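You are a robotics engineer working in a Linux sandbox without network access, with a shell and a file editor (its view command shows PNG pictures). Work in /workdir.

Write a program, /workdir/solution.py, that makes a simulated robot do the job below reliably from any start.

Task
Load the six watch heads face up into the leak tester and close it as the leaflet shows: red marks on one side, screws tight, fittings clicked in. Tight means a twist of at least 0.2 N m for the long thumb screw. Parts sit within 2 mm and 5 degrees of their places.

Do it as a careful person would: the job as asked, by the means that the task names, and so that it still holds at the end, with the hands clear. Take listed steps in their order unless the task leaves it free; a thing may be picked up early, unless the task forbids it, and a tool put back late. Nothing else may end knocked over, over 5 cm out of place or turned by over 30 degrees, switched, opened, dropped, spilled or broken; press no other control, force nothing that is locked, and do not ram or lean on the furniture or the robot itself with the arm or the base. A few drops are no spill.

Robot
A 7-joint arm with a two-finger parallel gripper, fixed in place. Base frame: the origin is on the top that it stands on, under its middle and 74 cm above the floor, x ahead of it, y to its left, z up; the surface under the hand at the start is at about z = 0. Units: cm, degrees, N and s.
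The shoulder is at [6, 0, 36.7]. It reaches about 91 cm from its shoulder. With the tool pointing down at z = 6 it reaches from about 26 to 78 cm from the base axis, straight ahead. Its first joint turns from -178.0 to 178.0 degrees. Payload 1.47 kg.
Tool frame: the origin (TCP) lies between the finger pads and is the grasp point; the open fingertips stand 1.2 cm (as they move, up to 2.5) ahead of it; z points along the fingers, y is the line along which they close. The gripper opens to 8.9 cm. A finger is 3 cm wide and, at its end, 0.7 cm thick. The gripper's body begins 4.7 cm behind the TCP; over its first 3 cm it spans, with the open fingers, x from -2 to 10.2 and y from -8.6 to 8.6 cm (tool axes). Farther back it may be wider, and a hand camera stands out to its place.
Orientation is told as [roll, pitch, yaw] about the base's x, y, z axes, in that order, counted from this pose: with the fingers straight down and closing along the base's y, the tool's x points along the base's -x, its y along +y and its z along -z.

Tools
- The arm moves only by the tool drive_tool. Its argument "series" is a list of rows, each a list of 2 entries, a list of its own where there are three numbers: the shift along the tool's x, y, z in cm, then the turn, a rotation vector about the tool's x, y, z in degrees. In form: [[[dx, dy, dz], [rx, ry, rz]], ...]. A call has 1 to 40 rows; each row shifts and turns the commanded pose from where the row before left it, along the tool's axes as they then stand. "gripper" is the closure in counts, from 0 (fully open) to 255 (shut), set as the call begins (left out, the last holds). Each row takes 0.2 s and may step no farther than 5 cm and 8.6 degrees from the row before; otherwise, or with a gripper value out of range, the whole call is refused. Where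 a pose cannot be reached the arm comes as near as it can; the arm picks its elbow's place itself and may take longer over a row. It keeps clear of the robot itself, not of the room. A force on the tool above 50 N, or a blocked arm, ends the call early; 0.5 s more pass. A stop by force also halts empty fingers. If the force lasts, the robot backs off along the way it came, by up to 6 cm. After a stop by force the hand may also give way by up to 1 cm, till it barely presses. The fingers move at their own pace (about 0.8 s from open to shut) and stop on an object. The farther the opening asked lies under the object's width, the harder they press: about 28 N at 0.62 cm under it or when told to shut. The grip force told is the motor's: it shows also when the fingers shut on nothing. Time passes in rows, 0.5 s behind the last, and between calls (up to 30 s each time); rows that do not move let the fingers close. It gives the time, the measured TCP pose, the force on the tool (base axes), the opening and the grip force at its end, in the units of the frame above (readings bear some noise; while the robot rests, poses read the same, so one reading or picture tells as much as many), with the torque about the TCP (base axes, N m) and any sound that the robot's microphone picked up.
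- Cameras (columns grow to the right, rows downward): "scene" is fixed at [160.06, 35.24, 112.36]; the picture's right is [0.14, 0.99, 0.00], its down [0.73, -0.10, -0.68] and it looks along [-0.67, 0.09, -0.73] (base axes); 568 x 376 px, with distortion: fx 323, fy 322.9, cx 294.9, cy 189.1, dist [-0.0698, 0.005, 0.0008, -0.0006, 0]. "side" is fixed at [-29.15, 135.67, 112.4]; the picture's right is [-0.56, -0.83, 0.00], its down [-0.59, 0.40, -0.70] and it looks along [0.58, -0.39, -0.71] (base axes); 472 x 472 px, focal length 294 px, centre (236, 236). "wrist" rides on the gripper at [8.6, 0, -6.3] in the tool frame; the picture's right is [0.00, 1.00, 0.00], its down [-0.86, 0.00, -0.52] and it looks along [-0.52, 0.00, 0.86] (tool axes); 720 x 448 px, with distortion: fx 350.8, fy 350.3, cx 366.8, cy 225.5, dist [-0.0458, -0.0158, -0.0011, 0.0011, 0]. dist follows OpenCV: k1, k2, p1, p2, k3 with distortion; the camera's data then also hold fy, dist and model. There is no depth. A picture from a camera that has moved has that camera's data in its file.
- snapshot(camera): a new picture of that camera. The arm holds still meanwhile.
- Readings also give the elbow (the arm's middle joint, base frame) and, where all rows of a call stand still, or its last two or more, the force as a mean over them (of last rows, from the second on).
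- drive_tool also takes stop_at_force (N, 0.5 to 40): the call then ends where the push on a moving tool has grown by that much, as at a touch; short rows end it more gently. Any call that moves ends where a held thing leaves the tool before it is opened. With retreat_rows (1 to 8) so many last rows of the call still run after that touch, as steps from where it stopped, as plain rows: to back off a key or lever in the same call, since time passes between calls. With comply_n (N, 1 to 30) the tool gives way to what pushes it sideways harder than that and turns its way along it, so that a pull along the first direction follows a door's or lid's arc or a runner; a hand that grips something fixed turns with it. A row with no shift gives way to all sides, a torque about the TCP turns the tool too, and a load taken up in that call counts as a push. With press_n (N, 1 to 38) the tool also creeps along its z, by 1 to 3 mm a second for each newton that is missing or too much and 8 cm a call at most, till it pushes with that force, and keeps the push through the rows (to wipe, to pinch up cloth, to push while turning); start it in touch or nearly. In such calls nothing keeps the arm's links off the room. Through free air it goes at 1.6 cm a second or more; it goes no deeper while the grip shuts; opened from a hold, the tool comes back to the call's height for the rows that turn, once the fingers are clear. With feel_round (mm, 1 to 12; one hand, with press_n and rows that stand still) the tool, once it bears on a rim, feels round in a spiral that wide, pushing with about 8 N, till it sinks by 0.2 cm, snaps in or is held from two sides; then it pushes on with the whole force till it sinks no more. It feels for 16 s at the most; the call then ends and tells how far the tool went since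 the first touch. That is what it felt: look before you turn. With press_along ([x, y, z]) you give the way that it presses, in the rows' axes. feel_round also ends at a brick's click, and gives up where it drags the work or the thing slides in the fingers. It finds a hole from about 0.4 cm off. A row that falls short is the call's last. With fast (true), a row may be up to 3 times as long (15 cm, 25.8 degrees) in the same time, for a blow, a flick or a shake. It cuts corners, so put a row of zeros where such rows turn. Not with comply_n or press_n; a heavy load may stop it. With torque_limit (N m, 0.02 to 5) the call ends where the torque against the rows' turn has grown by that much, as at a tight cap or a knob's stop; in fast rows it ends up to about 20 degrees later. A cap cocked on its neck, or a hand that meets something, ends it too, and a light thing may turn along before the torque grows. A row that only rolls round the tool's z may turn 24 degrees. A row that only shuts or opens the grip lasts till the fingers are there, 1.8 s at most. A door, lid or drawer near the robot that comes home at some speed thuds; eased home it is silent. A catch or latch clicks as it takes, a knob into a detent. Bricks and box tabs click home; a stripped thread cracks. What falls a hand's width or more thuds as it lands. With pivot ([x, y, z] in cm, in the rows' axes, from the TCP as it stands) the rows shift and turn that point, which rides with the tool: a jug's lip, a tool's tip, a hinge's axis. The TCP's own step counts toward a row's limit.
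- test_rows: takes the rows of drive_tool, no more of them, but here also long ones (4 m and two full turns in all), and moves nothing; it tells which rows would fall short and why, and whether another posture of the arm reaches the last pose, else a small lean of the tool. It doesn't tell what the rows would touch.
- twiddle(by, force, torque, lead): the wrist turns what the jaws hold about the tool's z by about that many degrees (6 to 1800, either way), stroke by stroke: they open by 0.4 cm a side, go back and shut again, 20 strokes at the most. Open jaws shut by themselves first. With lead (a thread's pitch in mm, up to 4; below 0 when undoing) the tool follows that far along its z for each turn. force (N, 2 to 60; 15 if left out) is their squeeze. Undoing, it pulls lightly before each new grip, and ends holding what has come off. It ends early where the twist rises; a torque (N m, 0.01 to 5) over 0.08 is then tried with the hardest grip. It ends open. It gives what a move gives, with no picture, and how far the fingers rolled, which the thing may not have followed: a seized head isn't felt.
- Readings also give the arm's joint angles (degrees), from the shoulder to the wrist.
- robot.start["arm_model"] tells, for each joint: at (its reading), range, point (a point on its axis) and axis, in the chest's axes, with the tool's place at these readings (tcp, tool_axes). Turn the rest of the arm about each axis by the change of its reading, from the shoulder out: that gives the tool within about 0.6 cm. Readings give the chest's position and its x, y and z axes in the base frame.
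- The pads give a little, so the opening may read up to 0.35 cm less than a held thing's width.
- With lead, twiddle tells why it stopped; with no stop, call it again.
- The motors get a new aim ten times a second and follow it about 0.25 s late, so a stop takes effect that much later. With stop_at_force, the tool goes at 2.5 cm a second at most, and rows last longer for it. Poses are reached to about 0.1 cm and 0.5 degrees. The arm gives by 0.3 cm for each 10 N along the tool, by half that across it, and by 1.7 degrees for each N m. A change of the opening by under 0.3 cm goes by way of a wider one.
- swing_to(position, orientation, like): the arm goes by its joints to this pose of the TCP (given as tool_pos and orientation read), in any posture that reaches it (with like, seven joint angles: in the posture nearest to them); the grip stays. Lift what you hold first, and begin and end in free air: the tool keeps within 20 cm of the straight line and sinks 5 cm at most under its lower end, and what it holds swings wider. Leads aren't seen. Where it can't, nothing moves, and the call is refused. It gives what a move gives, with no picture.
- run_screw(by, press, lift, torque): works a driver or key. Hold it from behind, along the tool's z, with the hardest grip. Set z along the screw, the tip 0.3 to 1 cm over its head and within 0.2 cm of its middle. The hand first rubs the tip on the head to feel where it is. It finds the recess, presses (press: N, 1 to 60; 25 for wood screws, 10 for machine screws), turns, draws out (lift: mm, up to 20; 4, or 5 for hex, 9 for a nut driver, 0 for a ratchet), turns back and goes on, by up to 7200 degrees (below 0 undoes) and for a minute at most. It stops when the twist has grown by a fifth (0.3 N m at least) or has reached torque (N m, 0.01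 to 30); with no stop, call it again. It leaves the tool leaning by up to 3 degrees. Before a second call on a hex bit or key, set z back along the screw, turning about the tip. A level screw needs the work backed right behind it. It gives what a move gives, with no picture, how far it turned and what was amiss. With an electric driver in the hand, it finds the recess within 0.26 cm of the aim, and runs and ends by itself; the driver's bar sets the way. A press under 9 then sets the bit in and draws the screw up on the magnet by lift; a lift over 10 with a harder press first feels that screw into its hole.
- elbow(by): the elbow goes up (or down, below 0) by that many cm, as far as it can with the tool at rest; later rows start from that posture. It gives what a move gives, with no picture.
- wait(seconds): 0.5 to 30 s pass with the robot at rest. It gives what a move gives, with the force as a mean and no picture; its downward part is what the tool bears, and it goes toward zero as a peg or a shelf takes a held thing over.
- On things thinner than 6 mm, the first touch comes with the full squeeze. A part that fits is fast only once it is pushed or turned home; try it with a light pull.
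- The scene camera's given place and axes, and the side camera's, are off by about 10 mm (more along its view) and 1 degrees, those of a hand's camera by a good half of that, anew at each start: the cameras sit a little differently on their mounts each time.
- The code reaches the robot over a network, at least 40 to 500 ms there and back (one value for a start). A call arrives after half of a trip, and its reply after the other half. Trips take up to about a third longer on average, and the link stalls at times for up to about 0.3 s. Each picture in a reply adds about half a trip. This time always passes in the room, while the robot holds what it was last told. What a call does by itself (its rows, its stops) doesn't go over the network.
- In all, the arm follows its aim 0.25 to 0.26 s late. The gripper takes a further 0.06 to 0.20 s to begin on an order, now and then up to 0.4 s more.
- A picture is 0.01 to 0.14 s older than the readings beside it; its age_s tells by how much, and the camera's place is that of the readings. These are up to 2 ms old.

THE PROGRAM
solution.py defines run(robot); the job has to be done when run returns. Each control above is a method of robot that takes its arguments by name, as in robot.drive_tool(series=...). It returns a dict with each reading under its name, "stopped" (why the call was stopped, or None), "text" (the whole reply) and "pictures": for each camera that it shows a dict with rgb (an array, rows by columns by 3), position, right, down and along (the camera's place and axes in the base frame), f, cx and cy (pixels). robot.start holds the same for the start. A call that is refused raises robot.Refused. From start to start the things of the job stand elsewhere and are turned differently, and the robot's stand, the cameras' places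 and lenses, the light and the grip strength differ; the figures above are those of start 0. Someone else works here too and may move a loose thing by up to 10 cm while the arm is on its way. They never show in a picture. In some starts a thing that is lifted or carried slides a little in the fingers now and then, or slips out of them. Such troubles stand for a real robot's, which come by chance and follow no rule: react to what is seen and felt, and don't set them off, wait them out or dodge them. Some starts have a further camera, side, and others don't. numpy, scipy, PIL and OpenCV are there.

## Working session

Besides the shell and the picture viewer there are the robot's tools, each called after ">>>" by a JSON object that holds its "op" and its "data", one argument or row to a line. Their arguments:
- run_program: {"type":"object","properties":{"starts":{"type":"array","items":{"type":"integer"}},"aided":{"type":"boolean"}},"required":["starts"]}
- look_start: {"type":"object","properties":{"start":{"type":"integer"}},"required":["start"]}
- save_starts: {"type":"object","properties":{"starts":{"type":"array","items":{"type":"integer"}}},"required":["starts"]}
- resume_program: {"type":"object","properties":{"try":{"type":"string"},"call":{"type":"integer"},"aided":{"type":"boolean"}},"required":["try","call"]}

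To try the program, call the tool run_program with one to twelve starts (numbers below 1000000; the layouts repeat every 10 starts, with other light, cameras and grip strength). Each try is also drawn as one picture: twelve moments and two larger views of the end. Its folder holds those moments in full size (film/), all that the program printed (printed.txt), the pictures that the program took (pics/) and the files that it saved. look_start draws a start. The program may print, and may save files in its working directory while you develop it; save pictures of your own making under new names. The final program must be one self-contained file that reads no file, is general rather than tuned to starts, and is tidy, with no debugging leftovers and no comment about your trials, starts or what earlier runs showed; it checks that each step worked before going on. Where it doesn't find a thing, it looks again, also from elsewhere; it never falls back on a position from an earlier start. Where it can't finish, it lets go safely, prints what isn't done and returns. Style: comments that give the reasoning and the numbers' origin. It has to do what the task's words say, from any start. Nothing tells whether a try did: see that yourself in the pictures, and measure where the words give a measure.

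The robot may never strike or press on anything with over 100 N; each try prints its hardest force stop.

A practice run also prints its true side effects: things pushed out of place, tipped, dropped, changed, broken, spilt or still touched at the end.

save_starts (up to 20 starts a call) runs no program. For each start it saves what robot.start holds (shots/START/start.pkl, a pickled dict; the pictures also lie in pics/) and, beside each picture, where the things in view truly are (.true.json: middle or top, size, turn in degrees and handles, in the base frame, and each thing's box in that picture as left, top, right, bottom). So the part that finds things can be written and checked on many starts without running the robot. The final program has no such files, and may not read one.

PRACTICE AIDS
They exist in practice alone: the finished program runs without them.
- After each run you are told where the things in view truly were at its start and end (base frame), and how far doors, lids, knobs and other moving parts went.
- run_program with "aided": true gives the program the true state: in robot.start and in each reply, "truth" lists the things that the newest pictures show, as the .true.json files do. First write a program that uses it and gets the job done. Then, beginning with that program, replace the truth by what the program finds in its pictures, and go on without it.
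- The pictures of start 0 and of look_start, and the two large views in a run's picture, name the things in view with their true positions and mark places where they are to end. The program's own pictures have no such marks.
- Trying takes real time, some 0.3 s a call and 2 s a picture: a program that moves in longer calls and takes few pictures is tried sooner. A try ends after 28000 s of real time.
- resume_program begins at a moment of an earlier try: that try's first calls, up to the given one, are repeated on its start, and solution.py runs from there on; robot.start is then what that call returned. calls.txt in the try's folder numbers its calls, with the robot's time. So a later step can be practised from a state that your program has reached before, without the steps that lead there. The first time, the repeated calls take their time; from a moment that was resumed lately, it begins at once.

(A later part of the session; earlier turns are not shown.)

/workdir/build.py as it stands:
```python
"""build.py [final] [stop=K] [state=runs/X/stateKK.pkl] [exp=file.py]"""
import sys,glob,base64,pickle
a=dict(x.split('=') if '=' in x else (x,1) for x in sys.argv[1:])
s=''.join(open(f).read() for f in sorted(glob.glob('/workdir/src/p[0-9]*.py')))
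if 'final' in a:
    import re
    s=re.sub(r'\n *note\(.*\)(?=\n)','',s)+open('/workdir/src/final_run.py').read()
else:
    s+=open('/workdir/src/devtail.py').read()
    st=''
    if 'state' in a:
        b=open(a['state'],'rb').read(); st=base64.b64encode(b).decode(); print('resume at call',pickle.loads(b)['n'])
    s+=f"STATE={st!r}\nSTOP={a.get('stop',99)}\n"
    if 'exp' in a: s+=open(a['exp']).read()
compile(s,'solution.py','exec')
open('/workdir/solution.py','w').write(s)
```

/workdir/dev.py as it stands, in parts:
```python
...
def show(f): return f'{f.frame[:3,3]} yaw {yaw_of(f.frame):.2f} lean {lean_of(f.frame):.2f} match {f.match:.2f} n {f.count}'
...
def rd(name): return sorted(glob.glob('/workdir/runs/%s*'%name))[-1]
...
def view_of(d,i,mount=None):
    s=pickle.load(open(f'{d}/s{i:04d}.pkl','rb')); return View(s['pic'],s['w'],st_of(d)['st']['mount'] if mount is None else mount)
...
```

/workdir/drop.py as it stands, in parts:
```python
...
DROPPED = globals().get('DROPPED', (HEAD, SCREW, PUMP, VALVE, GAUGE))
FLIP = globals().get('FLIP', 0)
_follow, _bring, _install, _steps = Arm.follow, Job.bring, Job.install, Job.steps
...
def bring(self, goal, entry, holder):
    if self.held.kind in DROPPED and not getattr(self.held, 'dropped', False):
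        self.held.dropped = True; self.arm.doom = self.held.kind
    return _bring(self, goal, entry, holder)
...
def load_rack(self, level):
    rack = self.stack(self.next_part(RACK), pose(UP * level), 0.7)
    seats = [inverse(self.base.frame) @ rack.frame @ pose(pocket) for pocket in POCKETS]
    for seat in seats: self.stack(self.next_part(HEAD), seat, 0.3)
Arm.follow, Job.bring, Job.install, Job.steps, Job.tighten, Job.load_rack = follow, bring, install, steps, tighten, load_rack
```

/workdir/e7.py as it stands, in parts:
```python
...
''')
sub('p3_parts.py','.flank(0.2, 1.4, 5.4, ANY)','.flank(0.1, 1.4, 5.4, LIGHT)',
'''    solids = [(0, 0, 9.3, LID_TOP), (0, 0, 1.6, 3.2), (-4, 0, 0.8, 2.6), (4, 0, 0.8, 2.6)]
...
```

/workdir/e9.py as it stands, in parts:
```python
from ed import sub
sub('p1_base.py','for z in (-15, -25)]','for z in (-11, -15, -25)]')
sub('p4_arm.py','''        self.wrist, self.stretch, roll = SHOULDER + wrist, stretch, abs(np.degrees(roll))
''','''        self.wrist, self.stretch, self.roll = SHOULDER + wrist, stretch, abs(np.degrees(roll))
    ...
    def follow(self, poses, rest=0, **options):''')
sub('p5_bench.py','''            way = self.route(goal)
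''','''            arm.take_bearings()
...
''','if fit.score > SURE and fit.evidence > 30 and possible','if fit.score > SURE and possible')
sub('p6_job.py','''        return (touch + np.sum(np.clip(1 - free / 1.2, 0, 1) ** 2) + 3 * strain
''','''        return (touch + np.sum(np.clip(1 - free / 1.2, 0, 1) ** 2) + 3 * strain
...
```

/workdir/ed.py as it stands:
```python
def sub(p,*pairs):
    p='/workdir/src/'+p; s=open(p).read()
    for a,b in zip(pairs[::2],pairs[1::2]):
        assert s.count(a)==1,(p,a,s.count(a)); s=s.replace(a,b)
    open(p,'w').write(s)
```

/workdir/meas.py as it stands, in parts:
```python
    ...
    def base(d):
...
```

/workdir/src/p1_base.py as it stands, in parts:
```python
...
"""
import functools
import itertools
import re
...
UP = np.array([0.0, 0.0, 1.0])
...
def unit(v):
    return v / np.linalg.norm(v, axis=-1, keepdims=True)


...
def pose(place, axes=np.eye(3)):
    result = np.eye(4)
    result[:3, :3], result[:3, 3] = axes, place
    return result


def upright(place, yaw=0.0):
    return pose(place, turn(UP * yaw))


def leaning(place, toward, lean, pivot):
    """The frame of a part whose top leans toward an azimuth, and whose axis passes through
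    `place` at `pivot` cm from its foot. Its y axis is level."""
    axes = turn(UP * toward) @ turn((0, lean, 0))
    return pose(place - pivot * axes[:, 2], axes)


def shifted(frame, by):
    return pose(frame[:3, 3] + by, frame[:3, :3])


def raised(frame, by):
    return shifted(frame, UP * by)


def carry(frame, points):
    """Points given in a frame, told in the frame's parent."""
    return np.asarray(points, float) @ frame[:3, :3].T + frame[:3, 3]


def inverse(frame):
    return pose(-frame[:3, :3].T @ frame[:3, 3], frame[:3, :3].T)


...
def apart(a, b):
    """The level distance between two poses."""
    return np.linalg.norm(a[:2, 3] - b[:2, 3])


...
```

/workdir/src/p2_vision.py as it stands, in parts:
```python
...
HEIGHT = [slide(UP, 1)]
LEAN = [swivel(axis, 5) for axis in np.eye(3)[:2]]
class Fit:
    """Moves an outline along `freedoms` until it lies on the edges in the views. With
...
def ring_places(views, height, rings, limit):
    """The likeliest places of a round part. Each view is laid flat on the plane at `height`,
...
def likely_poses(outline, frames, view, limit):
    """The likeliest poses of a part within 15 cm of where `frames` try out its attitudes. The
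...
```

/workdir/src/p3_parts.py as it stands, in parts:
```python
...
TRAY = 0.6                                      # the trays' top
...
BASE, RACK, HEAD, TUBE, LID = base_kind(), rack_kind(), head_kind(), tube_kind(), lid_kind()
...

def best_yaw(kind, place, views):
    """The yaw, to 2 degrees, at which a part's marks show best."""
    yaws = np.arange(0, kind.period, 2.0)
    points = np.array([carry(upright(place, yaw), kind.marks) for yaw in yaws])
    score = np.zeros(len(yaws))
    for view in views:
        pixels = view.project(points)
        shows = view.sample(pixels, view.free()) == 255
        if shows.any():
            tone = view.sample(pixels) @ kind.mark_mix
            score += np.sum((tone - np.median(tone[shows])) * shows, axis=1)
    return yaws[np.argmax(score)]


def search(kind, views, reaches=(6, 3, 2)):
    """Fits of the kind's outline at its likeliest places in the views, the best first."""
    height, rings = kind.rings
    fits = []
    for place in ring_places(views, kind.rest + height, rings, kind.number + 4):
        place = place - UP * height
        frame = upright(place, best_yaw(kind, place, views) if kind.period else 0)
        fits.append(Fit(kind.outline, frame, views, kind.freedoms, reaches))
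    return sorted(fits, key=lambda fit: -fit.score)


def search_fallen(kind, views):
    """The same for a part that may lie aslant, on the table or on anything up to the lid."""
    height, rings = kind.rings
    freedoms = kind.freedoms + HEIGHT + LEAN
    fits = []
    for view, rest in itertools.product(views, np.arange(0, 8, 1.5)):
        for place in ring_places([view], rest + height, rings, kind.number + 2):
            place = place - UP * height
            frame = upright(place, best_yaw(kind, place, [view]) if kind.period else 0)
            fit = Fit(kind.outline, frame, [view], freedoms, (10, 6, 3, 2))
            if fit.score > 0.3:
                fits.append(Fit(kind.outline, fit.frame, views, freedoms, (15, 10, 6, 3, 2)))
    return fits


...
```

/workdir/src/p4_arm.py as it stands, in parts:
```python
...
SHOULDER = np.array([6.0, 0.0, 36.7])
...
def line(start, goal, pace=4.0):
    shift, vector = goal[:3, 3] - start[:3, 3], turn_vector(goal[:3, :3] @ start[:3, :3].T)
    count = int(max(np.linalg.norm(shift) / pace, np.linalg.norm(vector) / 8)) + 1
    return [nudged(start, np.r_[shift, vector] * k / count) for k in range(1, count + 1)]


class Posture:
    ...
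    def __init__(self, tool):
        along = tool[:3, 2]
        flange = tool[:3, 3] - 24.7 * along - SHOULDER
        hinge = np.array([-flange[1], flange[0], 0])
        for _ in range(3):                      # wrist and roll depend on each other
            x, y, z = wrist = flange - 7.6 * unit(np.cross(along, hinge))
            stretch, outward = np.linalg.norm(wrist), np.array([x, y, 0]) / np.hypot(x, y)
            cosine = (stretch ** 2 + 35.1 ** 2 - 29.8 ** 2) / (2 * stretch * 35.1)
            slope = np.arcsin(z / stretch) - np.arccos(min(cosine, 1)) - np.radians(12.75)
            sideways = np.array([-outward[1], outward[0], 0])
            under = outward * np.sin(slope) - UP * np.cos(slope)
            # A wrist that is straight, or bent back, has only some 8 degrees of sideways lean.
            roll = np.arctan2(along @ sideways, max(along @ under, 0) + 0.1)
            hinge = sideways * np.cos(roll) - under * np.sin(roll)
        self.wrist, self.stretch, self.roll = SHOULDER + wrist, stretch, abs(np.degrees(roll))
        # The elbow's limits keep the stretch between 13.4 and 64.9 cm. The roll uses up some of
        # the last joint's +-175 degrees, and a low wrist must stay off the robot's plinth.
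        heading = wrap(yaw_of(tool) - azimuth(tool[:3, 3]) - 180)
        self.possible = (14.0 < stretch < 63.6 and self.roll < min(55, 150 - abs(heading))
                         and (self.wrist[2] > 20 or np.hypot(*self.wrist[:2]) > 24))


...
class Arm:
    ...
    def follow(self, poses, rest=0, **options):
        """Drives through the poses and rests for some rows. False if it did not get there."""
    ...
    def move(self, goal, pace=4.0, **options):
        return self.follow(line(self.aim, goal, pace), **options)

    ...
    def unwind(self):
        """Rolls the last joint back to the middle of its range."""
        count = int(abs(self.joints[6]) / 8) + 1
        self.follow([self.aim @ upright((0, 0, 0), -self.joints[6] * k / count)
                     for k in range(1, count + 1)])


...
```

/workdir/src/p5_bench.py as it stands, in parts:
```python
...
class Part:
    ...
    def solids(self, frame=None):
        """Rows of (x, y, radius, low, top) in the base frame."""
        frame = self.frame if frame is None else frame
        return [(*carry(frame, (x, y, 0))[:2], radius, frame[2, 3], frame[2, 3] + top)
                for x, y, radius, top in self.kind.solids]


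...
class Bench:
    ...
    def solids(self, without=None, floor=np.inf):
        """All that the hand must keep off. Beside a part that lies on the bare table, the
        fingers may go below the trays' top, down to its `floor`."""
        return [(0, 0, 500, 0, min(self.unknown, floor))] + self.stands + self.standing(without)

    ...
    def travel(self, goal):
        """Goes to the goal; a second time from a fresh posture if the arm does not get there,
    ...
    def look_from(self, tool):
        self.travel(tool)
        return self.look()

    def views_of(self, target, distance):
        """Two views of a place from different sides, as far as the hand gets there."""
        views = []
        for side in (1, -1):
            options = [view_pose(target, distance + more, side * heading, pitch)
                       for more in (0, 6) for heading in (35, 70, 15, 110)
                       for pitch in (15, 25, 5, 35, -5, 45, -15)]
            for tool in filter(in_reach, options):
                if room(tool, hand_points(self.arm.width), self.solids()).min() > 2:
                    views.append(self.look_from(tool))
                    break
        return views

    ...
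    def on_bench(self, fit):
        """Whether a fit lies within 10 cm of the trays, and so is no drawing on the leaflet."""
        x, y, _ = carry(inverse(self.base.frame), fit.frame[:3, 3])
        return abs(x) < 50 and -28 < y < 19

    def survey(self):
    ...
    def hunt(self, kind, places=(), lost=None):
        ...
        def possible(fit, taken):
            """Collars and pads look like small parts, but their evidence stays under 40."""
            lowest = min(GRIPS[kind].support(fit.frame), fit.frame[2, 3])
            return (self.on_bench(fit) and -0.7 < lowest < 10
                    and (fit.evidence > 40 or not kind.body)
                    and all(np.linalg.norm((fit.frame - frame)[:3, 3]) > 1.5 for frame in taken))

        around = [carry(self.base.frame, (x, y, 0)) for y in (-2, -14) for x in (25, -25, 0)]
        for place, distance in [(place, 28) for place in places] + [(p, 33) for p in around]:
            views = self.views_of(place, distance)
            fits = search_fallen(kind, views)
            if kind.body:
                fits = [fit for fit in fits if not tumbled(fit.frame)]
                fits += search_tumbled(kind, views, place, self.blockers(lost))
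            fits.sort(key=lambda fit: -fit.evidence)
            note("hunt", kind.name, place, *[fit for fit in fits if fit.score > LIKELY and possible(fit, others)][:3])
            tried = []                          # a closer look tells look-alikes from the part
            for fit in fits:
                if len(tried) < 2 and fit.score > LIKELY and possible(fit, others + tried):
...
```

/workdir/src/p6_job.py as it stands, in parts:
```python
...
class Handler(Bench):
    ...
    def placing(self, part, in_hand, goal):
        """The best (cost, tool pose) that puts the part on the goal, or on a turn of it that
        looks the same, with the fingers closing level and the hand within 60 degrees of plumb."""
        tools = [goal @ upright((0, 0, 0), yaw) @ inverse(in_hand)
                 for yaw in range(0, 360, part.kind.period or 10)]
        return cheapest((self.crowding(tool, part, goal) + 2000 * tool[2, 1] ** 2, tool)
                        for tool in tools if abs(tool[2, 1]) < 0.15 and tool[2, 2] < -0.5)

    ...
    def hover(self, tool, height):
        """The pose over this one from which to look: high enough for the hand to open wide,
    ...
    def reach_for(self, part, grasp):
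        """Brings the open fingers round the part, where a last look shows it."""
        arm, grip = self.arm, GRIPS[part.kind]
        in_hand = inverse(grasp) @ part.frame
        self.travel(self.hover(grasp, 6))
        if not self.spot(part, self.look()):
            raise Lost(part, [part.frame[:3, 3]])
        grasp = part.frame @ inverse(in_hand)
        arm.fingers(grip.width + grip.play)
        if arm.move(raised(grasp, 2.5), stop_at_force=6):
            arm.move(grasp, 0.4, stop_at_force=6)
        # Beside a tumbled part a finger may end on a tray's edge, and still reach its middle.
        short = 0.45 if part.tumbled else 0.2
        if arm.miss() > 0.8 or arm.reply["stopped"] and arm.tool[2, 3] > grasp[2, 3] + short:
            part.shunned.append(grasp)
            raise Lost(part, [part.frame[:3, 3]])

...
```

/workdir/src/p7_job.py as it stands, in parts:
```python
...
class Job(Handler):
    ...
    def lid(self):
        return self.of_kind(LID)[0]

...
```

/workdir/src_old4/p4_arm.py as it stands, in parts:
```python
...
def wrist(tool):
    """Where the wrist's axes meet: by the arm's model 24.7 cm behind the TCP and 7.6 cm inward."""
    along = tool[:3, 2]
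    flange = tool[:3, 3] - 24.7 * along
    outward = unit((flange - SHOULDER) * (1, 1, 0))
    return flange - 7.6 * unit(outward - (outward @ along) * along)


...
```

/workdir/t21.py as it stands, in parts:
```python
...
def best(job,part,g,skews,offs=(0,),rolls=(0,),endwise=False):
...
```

View /workdir/v/m.png

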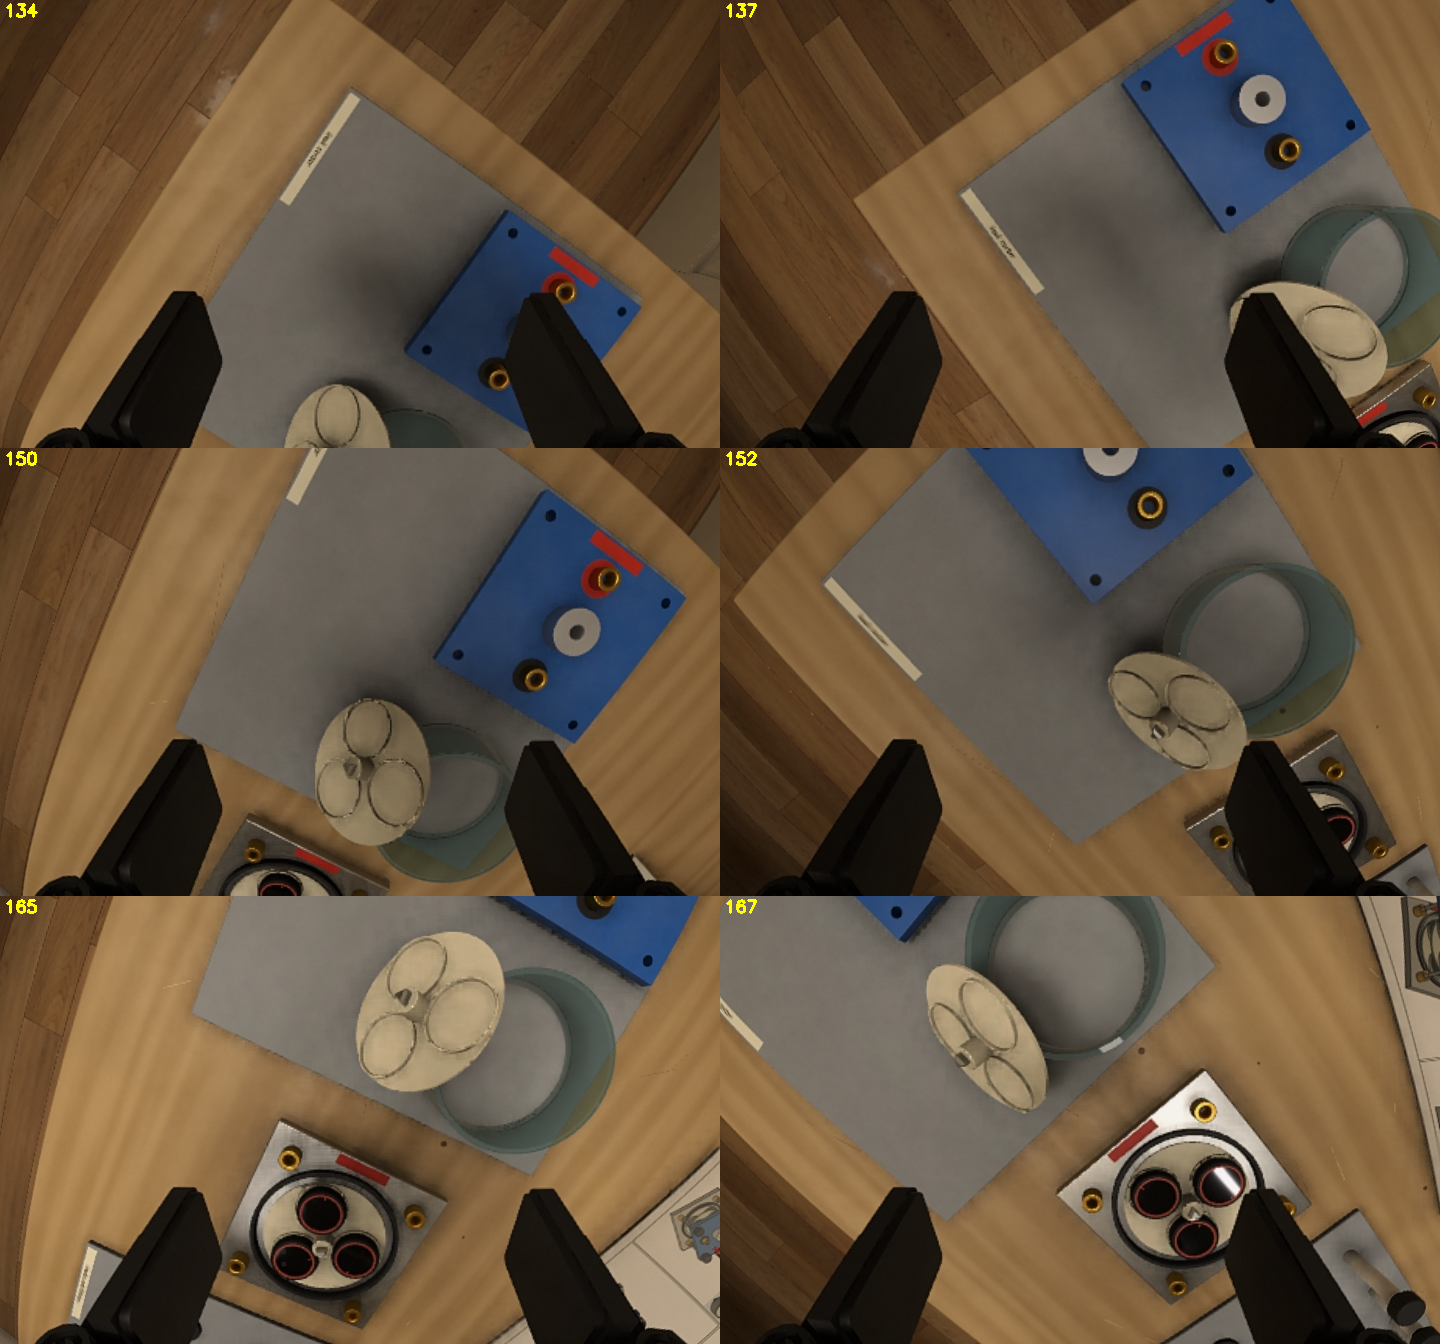

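```bash
cd /workdir && cp -r src src_old5 && cat ed.py dev.py && cat > e10.py <<'EOF'
from ed import sub
sub('p3_parts.py',
'''def best_yaw(kind, place, views):
    """The yaw, to 2 degrees, at which a part's marks show best."""
    yaws = np.arange(0, kind.period, 2.0)
    points = np.array([carry(upright(place, yaw), kind.marks) for yaw in yaws])
    score = np.zeros(len(yaws))
''','''def best_turn(kind, frame, views):
    """The frame turned about its axis, to 2 degrees, so that the part's marks show best."""
    if not kind.period:
        return frame
    frames = [spun(frame, yaw) for yaw in range(0, kind.period, 2)]
    points = np.array([carry(frame, kind.marks) for frame in frames])
    score = np.zeros(len(frames))
''',
'''    return yaws[np.argmax(score)]
''','''    return frames[np.argmax(score)]
''',
'''        place = place - UP * height
        frame = upright(place, best_yaw(kind, place, views) if kind.period else 0)
        fits.append(Fit(kind.outline, frame, views, kind.freedoms, reaches))
''','''        frame = best_turn(kind, pose(place - UP * height), views)
        fits.append(Fit(kind.outline, frame, views, kind.freedoms, reaches))
''',
'''def search_fallen(kind, views):
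    """The same for a part that may lie aslant, on the table or on anything up to the lid."""
    height, rings = kind.rings
    freedoms = kind.freedoms + HEIGHT + LEAN
    fits = []
    for view, rest in itertools.product(views, np.arange(0, 8, 1.5)):
        for place in ring_places([view], rest + height, rings, kind.number + 2):
            place = place - UP * height
            frame = upright(place, best_yaw(kind, place, [view]) if kind.period else 0)
            fit = Fit(kind.outline, frame, [view], freedoms, (10, 6, 3, 2))
            if fit.score > 0.3:
                fits.append(Fit(kind.outline, fit.frame, views, freedoms, (15, 10, 6, 3, 2)))
    return fits
''','''def resting_poses(kind, view, place):
    """Where a part may have come to rest the right way up: nearly level, on the table or on
    anything up to the lid; a large one also steeply against something near the place."""
    height, rings = kind.rings
    for rest in np.arange(0, 8, 1.5):
        for middle in ring_places([view], rest + height, rings, kind.number + 2):
            yield pose(middle - UP * height)
    for lean in () if kind.body else range(20, 71, 10):
        foot = np.r_[place[:2], TRAY + kind.solids[0][2] * np.sin(np.radians(lean))]
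        frames = [spun(leaning(foot, toward, lean, 0), yaw) for toward in range(0, 360, 15)
                  for yaw in (range(0, 90, 10) if kind is LID else (0,))]
        yield from likely_poses(kind.outline, frames, view, kind.number + 1)


def search_fallen(kind, views, place):
    """Fits of a part in those poses, first in one view and then in all."""
    freedoms = kind.freedoms + HEIGHT + LEAN
    fits = []
    for view in views:
        for frame in resting_poses(kind, view, place):
            fit = Fit(kind.outline, best_turn(kind, frame, [view]), [view], freedoms, (10, 6, 3, 2))
            if fit.score > 0.3:
                frame = best_turn(kind, fit.frame, [view])
                fits.append(Fit(kind.outline, frame, views, freedoms, (15, 10, 6, 3, 2)))
    return fits
''')
sub('p1_base.py','''def leaning(place''','''def spun(frame, angle):
    """A frame turned about its own z axis."""
    return frame @ upright((0, 0, 0), angle)


def leaning(place''')
sub('p4_arm.py','''        self.follow([self.aim @ upright((0, 0, 0), -self.joints[6] * k / count)
                     for k in range(1, count + 1)])
''','''        self.follow([spun(self.aim, -self.joints[6] * k / count) for k in range(1, count + 1)])
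''',
'''        # the last joint's +-175 degrees, and a low wrist must stay off the robot's plinth.
''','''        # the last joint's +-175 degrees. The hand must stay off the robot's column, and a low
        # wrist off its plinth.
''',
'''                         and (self.wrist[2] > 20''','''                         and apart(tool, pose(SHOULDER)) > 11
                         and (self.wrist[2] > 20''')
sub('p6_job.py','''goal @ upright((0, 0, 0), yaw) @ inverse(in_hand)''','''spun(goal, yaw) @ inverse(in_hand)''',
'''        in_hand = inverse(grasp) @ part.frame
        self.travel(self.hover(grasp, 6))
''','''        in_hand = inverse(grasp) @ part.frame
        run_up = 2.5 * (UP if part.tumbled else part.frame[:3, 2])
        self.travel(self.hover(shifted(grasp, run_up), 3.5))
''',
'''arm.move(raised(grasp, 2.5), stop_at_force=6)''','''arm.move(shifted(grasp, run_up), stop_at_force=6)''')
sub('p5_bench.py','''        """Rows of (x, y, radius, low, top) in the base frame."""
        frame = self.frame if frame is None else frame
        return [(*carry(frame, (x, y, 0))[:2], radius, frame[2, 3], frame[2, 3] + top)
                for x, y, radius, top in self.kind.solids]
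''','''        """Upright cylinders round it, as rows of (x, y, radius, low, top) in the base frame."""
        frame = self.frame if frame is None else frame
        sine, cosine = np.hypot(*frame[:2, 2]), abs(frame[2, 2])
        rows = []
        for x, y, radius, height in self.kind.solids:
            x, y, z = carry(frame, (x, y, height / 2))
            half = height / 2 * cosine + radius * sine
            rows.append((x, y, radius + height / 2 * sine, z - half, z + half))
        return rows
''',
'''search_fallen(kind, views)''','''search_fallen(kind, views, place)''',
'''            """Collars and pads look like small parts, but their evidence stays under 40."""
''','''            """Collars, pads and rims look like parts, but their evidence stays under 40."""
''',
'''            return (self.on_bench(fit) and -0.7 < lowest < 10
                    and (fit.evidence > 40 or not kind.body)
''','''            return (self.on_bench(fit) and -0.7 < lowest < 10 and fit.evidence > 40
''',
'''        """Whether a fit lies within 10 cm of the trays, and so is no drawing on the leaflet."""
        x, y, _ = carry(inverse(self.base.frame), fit.frame[:3, 3])
        return abs(x) < 50 and -28 < y < 19
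''','''        """Whether a fit lies within 10 cm of the trays, and so is no drawing on the leaflet,
        and is not the robot's own round foot."""
        x, y, _ = carry(inverse(self.base.frame), fit.frame[:3, 3])
        return abs(x) < 50 and -28 < y < 19 and apart(fit.frame, pose(SHOULDER)) > 8
''',
'''                    views.append(self.look_from(tool))
                    break
''','''                    with contextlib.suppress(Trouble):
                        views.append(self.look_from(tool))
                    break
''')
sub('p1_base.py','import functools\n','import contextlib\nimport functools\n')
EOF
python3 e10.py && python3 build.py && echo built; grep -n "best_yaw" src/*.py
```

```text
def sub(p,*pairs):
    p='/workdir/src/'+p; s=open(p).read()
    for a,b in zip(pairs[::2],pairs[1::2]):
        assert s.count(a)==1,(p,a,s.count(a)); s=s.replace(a,b)
    open(p,'w').write(s)
import pickle,glob,time
exec(''.join(open(f).read() for f in sorted(glob.glob('/workdir/src/p[0-9]*.py'))))
def note(*a): pass
np.set_printoptions(suppress=True,precision=3,linewidth=160)
def loadviews(d,mount=None):
    mount=np.eye(4) if mount is None else mount
    S=[pickle.load(open(f,'rb')) for f in sorted(glob.glob(d+'/s[0-9]*.pkl'))]
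    return [View(s['pic'],s['w'],mount) for s in S]
def show(f): return f'{f.frame[:3,3]} yaw {yaw_of(f.frame):.2f} lean {lean_of(f.frame):.2f} match {f.match:.2f} n {f.count}'
def overlay(view,items,sc=2,crop=None,blockers=()):
    im=cv2.resize(view.rgb[:,:,::-1].astype(np.uint8),None,fx=sc,fy=sc,interpolation=cv2.INTER_CUBIC)
    allq=[]
    for o,fr in items:
        rows=o.seen_from(carry(inverse(fr),view.camera[:3,3])); q=view.project(carry(fr,rows[:,:3])); allq.append(q[q[:,0]>-999])
        for p in ((q+.5)*sc-.5): cv2.circle(im,(int(round(p[0])),int(round(p[1]))),1,(255,0,255),-1)
        pts,seen,ac,n=view.edges(o,fr,2,blockers)
        for p in ((seen+.5)*sc-.5): cv2.circle(im,(int(round(p[0])),int(round(p[1]))),1,(0,255,0),-1)
    if crop:
        c=(np.vstack(allq).mean(0)*sc).astype(int); c=np.clip(c,crop//2,np.array(im.shape[1::-1])-crop//2)
        im=im[c[1]-crop//2:c[1]+crop//2,c[0]-crop//2:c[0]+crop//2]
    return im
def grid(ims,cols,out='/workdir/v/m.png'):
    ims=list(ims)
    while len(ims)%cols: ims.append(ims[0]*0)
    cv2.imwrite(out,np.vstack([np.hstack(ims[i:i+cols]) for i in range(0,len(ims),cols)]))
def rundir(n): return glob.glob('/workdir/runs/%03d_*'%n)[0]
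def state(n,k=None):
    return pickle.load(open(sorted(glob.glob(rundir(n)+'/state%s.pkl'%('*' if k is None else '%02d'%k)))[-1],'rb'))
def rv(n,i,mount=None):
    s=pickle.load(open(f'{rundir(n)}/s{i:04d}.pkl','rb')); return View(s['pic'],s['w'],state(n)['st']['mount'] if mount is None else mount)
def zoom(view,items,sc=4,size=360,gain=1.0,centre=None):
    v=View(view.lens,view.width,view.mount)
    c=view.project(np.array([items[0][1][:3,3]+UP*1 if centre is None else centre]))[0]
    M=np.array([[sc,0,size/2-sc*c[0]],[0,sc,size/2-sc*c[1]]])
    im=cv2.warpAffine((255*(view.rgb[:,:,::-1]/255)**(1/gain)).astype(np.uint8),M,(size,size),flags=cv2.INTER_CUBIC)
    for o,fr in items:
        rows=o.seen_from(carry(inverse(fr),view.camera[:3,3])); q=view.project(carry(fr,rows[:,:3]))
        for p in (q-c)*sc+size/2:
            if abs(p).max()<5000: cv2.circle(im,(int(round(p[0])),int(round(p[1]))),1,(255,0,255),-1)
        pts,seen,ac,n=view.edges(o,fr,2,())
        for p in (seen-c)*sc+size/2: cv2.circle(im,(int(round(p[0])),int(round(p[1]))),1,(0,255,0),-1)
    return im
import re
def rd(name): return sorted(glob.glob('/workdir/runs/%s*'%name))[-1]
def st_of(d,k=None): return pickle.load(open(sorted(glob.glob(d+'/state%s.pkl'%('*' if k is None else '%02d'%k)))[-1],'rb'))
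def view_of(d,i,mount=None):
    s=pickle.load(open(f'{d}/s{i:04d}.pkl','rb')); return View(s['pic'],s['w'],st_of(d)['st']['mount'] if mount is None else mount)
def helds(d):
    """(kind, view, frame before the fit, call) for each first in-hand look"""
    kinds={k.name:k for k in KINDS}; out=[]; first=False
    for l in open(d+'/log.txt'):
        l=l.strip()
        if re.fullmatch(r'\d+ snap',l): last=int(l.split()[0])
        m=re.match(r'# spot (.*) <',l)
        if m and m.group(1) in kinds: kind=kinds[m.group(1)]; first=True
        m=re.match(r'# held <\[([^]]*)\] y(\S+) .*> \[([^]]*)\]',l)
        if m and first:
            first=False; v=view_of(d,last); p=np.array(m.group(1).split(),float); dd=np.array(m.group(3).split(),float)
            ac=v.tool[:3,1]; p=p-dd@np.array([np.cross(ac,UP),ac,UP])
            out.append((kind,v,upright(p,float(m.group(2))),last))
    return out
built
```

```bash
cd /workdir && cat > t22.py <<'EOF'
exec(open('dev.py').read())
d=rd('028_start66')
for ids,place in (((134,137),(85,1.5,0)),((150,152),(75,-3.1,0)),((165,167),(61.4,-7.3,0))):
    views=[view_of(d,i) for i in ids]
    for kind in (RACK,LID,TUBE):
        t=time.time(); fits=search_fallen(kind,views,np.array(place,float)); fits.sort(key=lambda f:-f.evidence)
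        print(ids,kind.name,round(time.time()-t,1),'s',len(fits))
        for f in fits[:3]: print('   ',show(f),f.evidence)
EOF
python3 t22.py
```

```text
(134, 137) watch rack 6.4 s 15
    [94.671  3.371  5.234] yaw 57.71 lean 70.25 match 1.00 n 150 150
    [49.024 -9.848 -0.153] yaw 33.86 lean 3.12 match 0.97 n 29 27
    [70.327 -6.79   4.594] yaw 167.25 lean 58.64 match 0.54 n 164 14
(134, 137) lid 24.7 s 8
    [ 85.652 -13.075   0.634] yaw -178.00 lean 0.22 match 0.92 n 448 378
    [ 85.652 -13.075   0.634] yaw -178.00 lean 0.22 match 0.92 n 448 378
    [ 85.652 -13.075   0.635] yaw -177.99 lean 0.24 match 0.92 n 448 378
(134, 137) chamber tube 5.9 s 2
    [ 70.01  -13.651   0.577] yaw -149.97 lean 0.32 match 0.59 n 262 48
    [ 84.619 -11.557   3.237] yaw -179.94 lean 71.35 match 0.47 n 480 -24
(150, 152) watch rack 10.7 s 33
    [69.922 -6.734  4.187] yaw -162.13 lean 47.89 match 0.83 n 372 246
    [69.922 -6.734  4.187] yaw -162.14 lean 47.89 match 0.83 n 372 246
    [69.922 -6.734  4.187] yaw -162.14 lean 47.89 match 0.83 n 372 246
(150, 152) lid 22.4 s 7
    [ 85.641 -13.047   0.648] yaw -178.05 lean 0.18 match 0.97 n 389 367
    [ 85.641 -13.047   0.648] yaw -178.05 lean 0.18 match 0.97 n 389 367
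    [ 85.641 -13.047   0.648] yaw -178.05 lean 0.18 match 0.97 n 389 367
(150, 152) chamber tube 5.6 s 6
    [ 70.064 -13.57    0.621] yaw -0.00 lean 0.15 match 0.58 n 505 83
    [ 70.064 -13.57    0.621] yaw -0.00 lean 0.14 match 0.58 n 505 83
    [52.053 -9.431 -2.557] yaw 0.12 lean 9.60 match 0.27 n 213 -99
(165, 167) watch rack 8.6 s 42
    [69.914 -6.747  4.101] yaw 76.27 lean 47.01 match 0.79 n 380 220
    [69.915 -6.747  4.1  ] yaw -161.90 lean 47.01 match 0.79 n 380 220
    [69.913 -6.746  4.104] yaw -161.97 lean 47.04 match 0.79 n 380 218
(165, 167) lid 23.0 s 4
    [65.403 -4.64   4.994] yaw -172.16 lean 79.37 match 0.38 n 250 -58
    [65.449 -9.989  4.263] yaw -161.92 lean 79.41 match 0.31 n 262 -100
    [ 65.544 -11.278   5.274] yaw -167.30 lean 83.72 match 0.22 n 269 -153
(165, 167) chamber tube 6.2 s 11
    [ 70.029 -13.578   0.563] yaw 0.00 lean 0.04 match 0.65 n 410 122
    [ 70.029 -13.578   0.563] yaw 0.00 lean 0.04 match 0.65 n 410 122
    [ 70.029 -13.578   0.563] yaw -0.00 lean 0.04 match 0.65 n 410 122
```

```bash
cd /workdir && cat > e11.py <<'EOF'
from ed import sub
sub('p3_parts.py','''    """Fits of a part in those poses, first in one view and then in all."""
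''','''    """Fits of a part in those poses, first in one view and then in all. Seen edge on, a flat
    part would fit any straight line."""
''','''            if fit.score > 0.3:
                frame = best_turn(kind, fit.frame, [view])
''','''            if fit.score > 0.3 and unit((view.camera - fit.frame)[:3, 3]) @ fit.frame[:3, 2] > 0.3:
                frame = best_turn(kind, fit.frame, [view])
''')
EOF
python3 e11.py && python3 - <<'EOF'
s=open('/workdir/drop.py').read()
s=s.replace("FLIP = globals().get('FLIP', 0)","FLIP = globals().get('FLIP', 0); TIMES = globals().get('TIMES', 1); HEADS = globals().get('HEADS', 3)")
s=s.replace("not getattr(self.held, 'dropped', False):","getattr(self.held, 'dropped', 0) < TIMES:").replace("self.held.dropped = True;","self.held.dropped = getattr(self.held, 'dropped', 0) + 1;")
s=s.replace("for seat in seats: self","for seat in seats[:HEADS]: self")
open('/workdir/drop.py','w').write(s)
open('/workdir/dropbig.py','w').write("PLAN=(0,1,2,3,4,5); DROPPED=(RACK,TUBE,LID); HEADS=0; TIMES=2\n"+s)
EOF
python3 build.py exp=dropbig.py stop=6
```

```text
(no output)
```

>>> {"op": "run_program", "data": {
  "starts": [70,71,75,77],
  "aided": true
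}}

```text
start 70: the program ran to its end; ended at 663 s after 316 calls; force stops 0; side effects: none; picture: runs/029_start70/film.png
truly, at the start (base frame, cm): round watch rack middle [86.5, 3.1, 1.8], turned 178.0 degrees; round watch rack middle [72.1, 3.6, 1.8], turned 178.0 degrees; clear chamber tube middle [70.5, -10.9, 3.1], turned 178.0 degrees; blue chamber lid middle [86.1, -11.5, 2.2], turned 178.0 degrees; sealed watch head middle [35.6, 5.9, 1.5], turned -109.0 degrees; sealed watch head middle [28.1, 5.8, 1.5], turned -86.0 degrees; sealed watch head middle [20.6, 5.7, 1.5], turned -63.0 degrees; sealed watch head middle [35.7, -1.1, 1.5], turned -40.0 degrees; sealed watch head middle [28.2, -1.2, 1.5], turned -17.0 degrees; sealed watch head middle [20.7, -1.3, 1.5], turned 6.0 degrees; long thumb screw middle [36.7, -15.8, 4.4], turned -179.0 degrees; long thumb screw middle [31.1, -15.9, 4.4], turned -179.0 degrees; long thumb screw middle [25.5, -16.0, 4.4], turned -179.0 degrees; long thumb screw middle [19.9, -16.0, 4.4], turned -179.0 degrees; pressure gauge middle [28.3, -8.9, 2.4], turned -179.0 degrees; red bleed valve middle [35.8, -8.8, 2.3], turned -179.0 degrees
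truly, at the end (base frame, cm): round watch rack middle [51.1, -9.0, 4.2], turned -61.0 degrees; round watch rack middle [51.0, -9.0, 2.4], turned 180.0 degrees; clear chamber tube middle [51.0, -8.9, 3.7], turned 172.0 degrees; blue chamber lid middle [51.0, -8.9, 7.2], turned -180.0 degrees; sealed watch head middle [35.6, 5.9, 1.5], turned -109.0 degrees; sealed watch head middle [28.1, 5.8, 1.5], turned -86.0 degrees; sealed watch head middle [20.6, 5.7, 1.5], turned -63.0 degrees; sealed watch head middle [35.7, -1.1, 1.5], turned -40.0 degrees; sealed watch head middle [28.2, -1.2, 1.5], turned -17.0 degrees; sealed watch head middle [20.7, -1.3, 1.5], turned 6.0 degrees; long thumb screw middle [36.7, -15.8, 4.4], turned -179.0 degrees; long thumb screw middle [31.1, -15.9, 4.4], turned -179.0 degrees; long thumb screw middle [25.5, -16.0, 4.4], turned -179.0 degrees; long thumb screw middle [19.9, -16.0, 4.4], turned -179.0 degrees; pressure gauge middle [28.3, -8.9, 2.4], turned -179.0 degrees; red bleed valve middle [35.8, -8.8, 2.3], turned -179.0 degrees

start 71: the program ran to its end; ended at 929 s after 457 calls; force stops 0; side effects: none; picture: runs/029_start71/film.png
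truly, at the start (base frame, cm): round watch rack middle [-1.4, -47.3, 1.8], turned -6.0 degrees; round watch rack middle [12.9, -48.7, 1.8], turned -6.0 degrees; clear chamber tube middle [15.4, -34.3, 3.1], turned -6.0 degrees; blue chamber lid middle [-0.1, -32.8, 2.2], turned -6.0 degrees; sealed watch head middle [51.6, -51.1, 1.5], turned 67.0 degrees; sealed watch head middle [59.1, -51.5, 1.5], turned 90.0 degrees; sealed watch head middle [66.6, -51.8, 1.5], turned 113.0 degrees; sealed watch head middle [51.9, -44.1, 1.5], turned 136.0 degrees; sealed watch head middle [59.4, -44.5, 1.5], turned 159.0 degrees; sealed watch head middle [66.9, -44.8, 1.5], turned -178.0 degrees; long thumb screw middle [51.8, -29.4, 4.4], turned -3.0 degrees; long thumb screw middle [57.4, -29.6, 4.4], turned -3.0 degrees; long thumb screw middle [63.0, -29.9, 4.4], turned -3.0 degrees; long thumb screw middle [68.6, -30.2, 4.4], turned -3.0 degrees; pressure gauge middle [59.8, -36.8, 2.4], turned -3.0 degrees; red bleed valve middle [52.3, -36.4, 2.3], turned -3.0 degrees
truly, at the end (base frame, cm): round watch rack middle [34.1, -36.0, 4.3], turned 0.0 degrees; round watch rack middle [34.0, -36.0, 2.4], turned 0.0 degrees; clear chamber tube middle [23.1, -36.5, 3.7], turned 7.0 degrees; blue chamber lid middle [41.3, -38.3, 3.6], turned 2.0 degrees; sealed watch head middle [51.6, -51.1, 1.5], turned 67.0 degrees; sealed watch head middle [59.1, -51.5, 1.5], turned 90.0 degrees; sealed watch head middle [66.6, -51.8, 1.5], turned 113.0 degrees; sealed watch head middle [52.0, -44.1, 1.5], turned 136.0 degrees; sealed watch head middle [59.4, -44.5, 1.5], turned 159.0 degrees; sealed watch head middle [66.9, -44.8, 1.5], turned -178.0 degrees; long thumb screw middle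 [51.8, -29.4, 4.4], turned -3.0 degrees; long thumb screw middle [57.4, -29.7, 4.4], turned -3.0 degrees; long thumb screw middle [63.0, -29.9, 4.4], turned -3.0 degrees; long thumb screw middle [68.6, -30.2, 4.4], turned -3.0 degrees; pressure gauge middle [59.8, -36.8, 2.4], turned -3.0 degrees; black hand pump middle [67.3, -37.2, 4.8], turned -3.0 degrees

start 75: the program ran to its end; ended at 730 s after 368 calls; force stops 0; side effects: none; picture: runs/029_start75/film.png
truly, at the start (base frame, cm): round watch rack middle [45.8, -61.4, 1.8], turned 93.0 degrees; round watch rack middle [45.1, -47.0, 1.8], turned 93.0 degrees; clear chamber tube middle [30.5, -46.7, 3.1], turned 93.0 degrees; blue chamber lid middle [31.2, -62.3, 2.2], turned 93.0 degrees; sealed watch head middle [51.8, -8.9, 1.5], turned 162.0 degrees; sealed watch head middle [51.5, -1.4, 1.5], turned -175.0 degrees; sealed watch head middle [51.2, 6.0, 1.5], turned -152.0 degrees; sealed watch head middle [44.8, -9.2, 1.5], turned -129.0 degrees; sealed watch head middle [44.5, -1.7, 1.5], turned -106.0 degrees; sealed watch head middle [44.2, 5.8, 1.5], turned -83.0 degrees; long thumb screw middle [30.2, -10.8, 4.4], turned 92.0 degrees; long thumb screw middle [29.9, -5.2, 4.4], turned 92.0 degrees; long thumb screw middle [29.7, 0.4, 4.4], turned 92.0 degrees; long thumb screw middle [29.4, 6.0, 4.4], turned 92.0 degrees; pressure gauge middle [36.8, -2.1, 2.4], turned 92.0 degrees; red bleed valve middle [37.1, -9.6, 2.3], turned 92.0 degrees
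truly, at the end (base frame, cm): round watch rack middle [36.0, -26.0, 4.2], turned -30.0 degrees; round watch rack middle [36.0, -26.0, 2.4], turned 90.0 degrees; clear chamber tube middle [31.0, -39.0, 3.0], turned 112.0 degrees; blue chamber lid middle [35.9, -26.1, 7.0], turned 90.0 degrees; sealed watch head middle [51.8, -8.9, 1.5], turned 162.0 degrees; sealed watch head middle [51.5, -1.4, 1.5], turned -175.0 degrees; sealed watch head middle [51.2, 6.0, 1.5], turned -152.0 degrees; sealed watch head middle [44.8, -9.2, 1.5], turned -129.0 degrees; sealed watch head middle [44.5, -1.7, 1.5], turned -106.0 degrees; sealed watch head middle [44.2, 5.8, 1.5], turned -83.0 degrees; long thumb screw middle [30.2, -10.8, 4.4], turned 92.0 degrees; long thumb screw middle [29.9, -5.2, 4.4], turned 92.0 degrees; long thumb screw middle [29.7, 0.4, 4.4], turned 92.0 degrees; long thumb screw middle [29.4, 6.0, 4.4], turned 92.0 degrees; pressure gauge middle [36.8, -2.1, 2.4], turned 92.0 degrees; red bleed valve middle [37.1, -9.6, 2.3], turned 92.0 degrees

start 77: the program ran to its end; ended at 737 s after 342 calls; force stops 0; side effects: none; picture: runs/029_start77/film.png
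truly, at the start (base frame, cm): round watch rack middle [76.0, -9.8, 1.8], turned 139.0 degrees; round watch rack middle [65.1, -0.4, 1.8], turned 139.0 degrees; clear chamber tube middle [54.8, -10.8, 3.1], turned 139.0 degrees; blue chamber lid middle [66.6, -21.0, 2.2], turned 139.0 degrees; sealed watch head middle [40.7, 31.8, 1.5], turned -155.0 degrees; sealed watch head middle [35.4, 37.1, 1.5], turned -132.0 degrees; sealed watch head middle [30.1, 42.4, 1.5], turned -109.0 degrees; sealed watch head middle [35.7, 26.9, 1.5], turned -86.0 degrees; sealed watch head middle [30.4, 32.2, 1.5], turned -63.0 degrees; sealed watch head middle [25.1, 37.5, 1.5], turned -40.0 degrees; long thumb screw middle [26.0, 15.8, 4.4], turned 135.0 degrees; long thumb screw middle [22.0, 19.8, 4.4], turned 135.0 degrees; long thumb screw middle [18.0, 23.8, 4.4], turned 135.0 degrees; long thumb screw middle [14.1, 27.7, 4.4], turned 135.0 degrees; pressure gauge middle [25.0, 26.7, 2.4], turned 135.0 degrees; red bleed valve middle [30.3, 21.4, 2.3], turned 135.0 degrees
truly, at the end (base frame, cm): round watch rack middle [43.8, 7.1, 4.2], turned 135.0 degrees; round watch rack middle [43.9, 7.1, 2.4], turned 135.0 degrees; clear chamber tube middle [43.8, 7.1, 3.7], turned 105.0 degrees; blue chamber lid middle [43.8, 7.1, 7.2], turned 135.0 degrees; sealed watch head middle [40.7, 31.8, 1.5], turned -155.0 degrees; sealed watch head middle [35.4, 37.1, 1.5], turned -132.0 degrees; sealed watch head middle [30.1, 42.4, 1.5], turned -109.0 degrees; sealed watch head middle [35.7, 26.9, 1.5], turned -86.0 degrees; sealed watch head middle [30.4, 32.2, 1.5], turned -63.0 degrees; sealed watch head middle [25.1, 37.5, 1.5], turned -40.0 degrees; long thumb screw middle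 [26.0, 15.8, 4.4], turned 135.0 degrees; long thumb screw middle [22.0, 19.8, 4.4], turned 135.0 degrees; long thumb screw middle [18.0, 23.8, 4.4], turned 135.0 degrees; long thumb screw middle [14.1, 27.7, 4.4], turned 135.0 degrees; pressure gauge middle [25.0, 26.7, 2.4], turned 135.0 degrees; red bleed valve middle [30.3, 21.4, 2.3], turned 135.0 degrees
```

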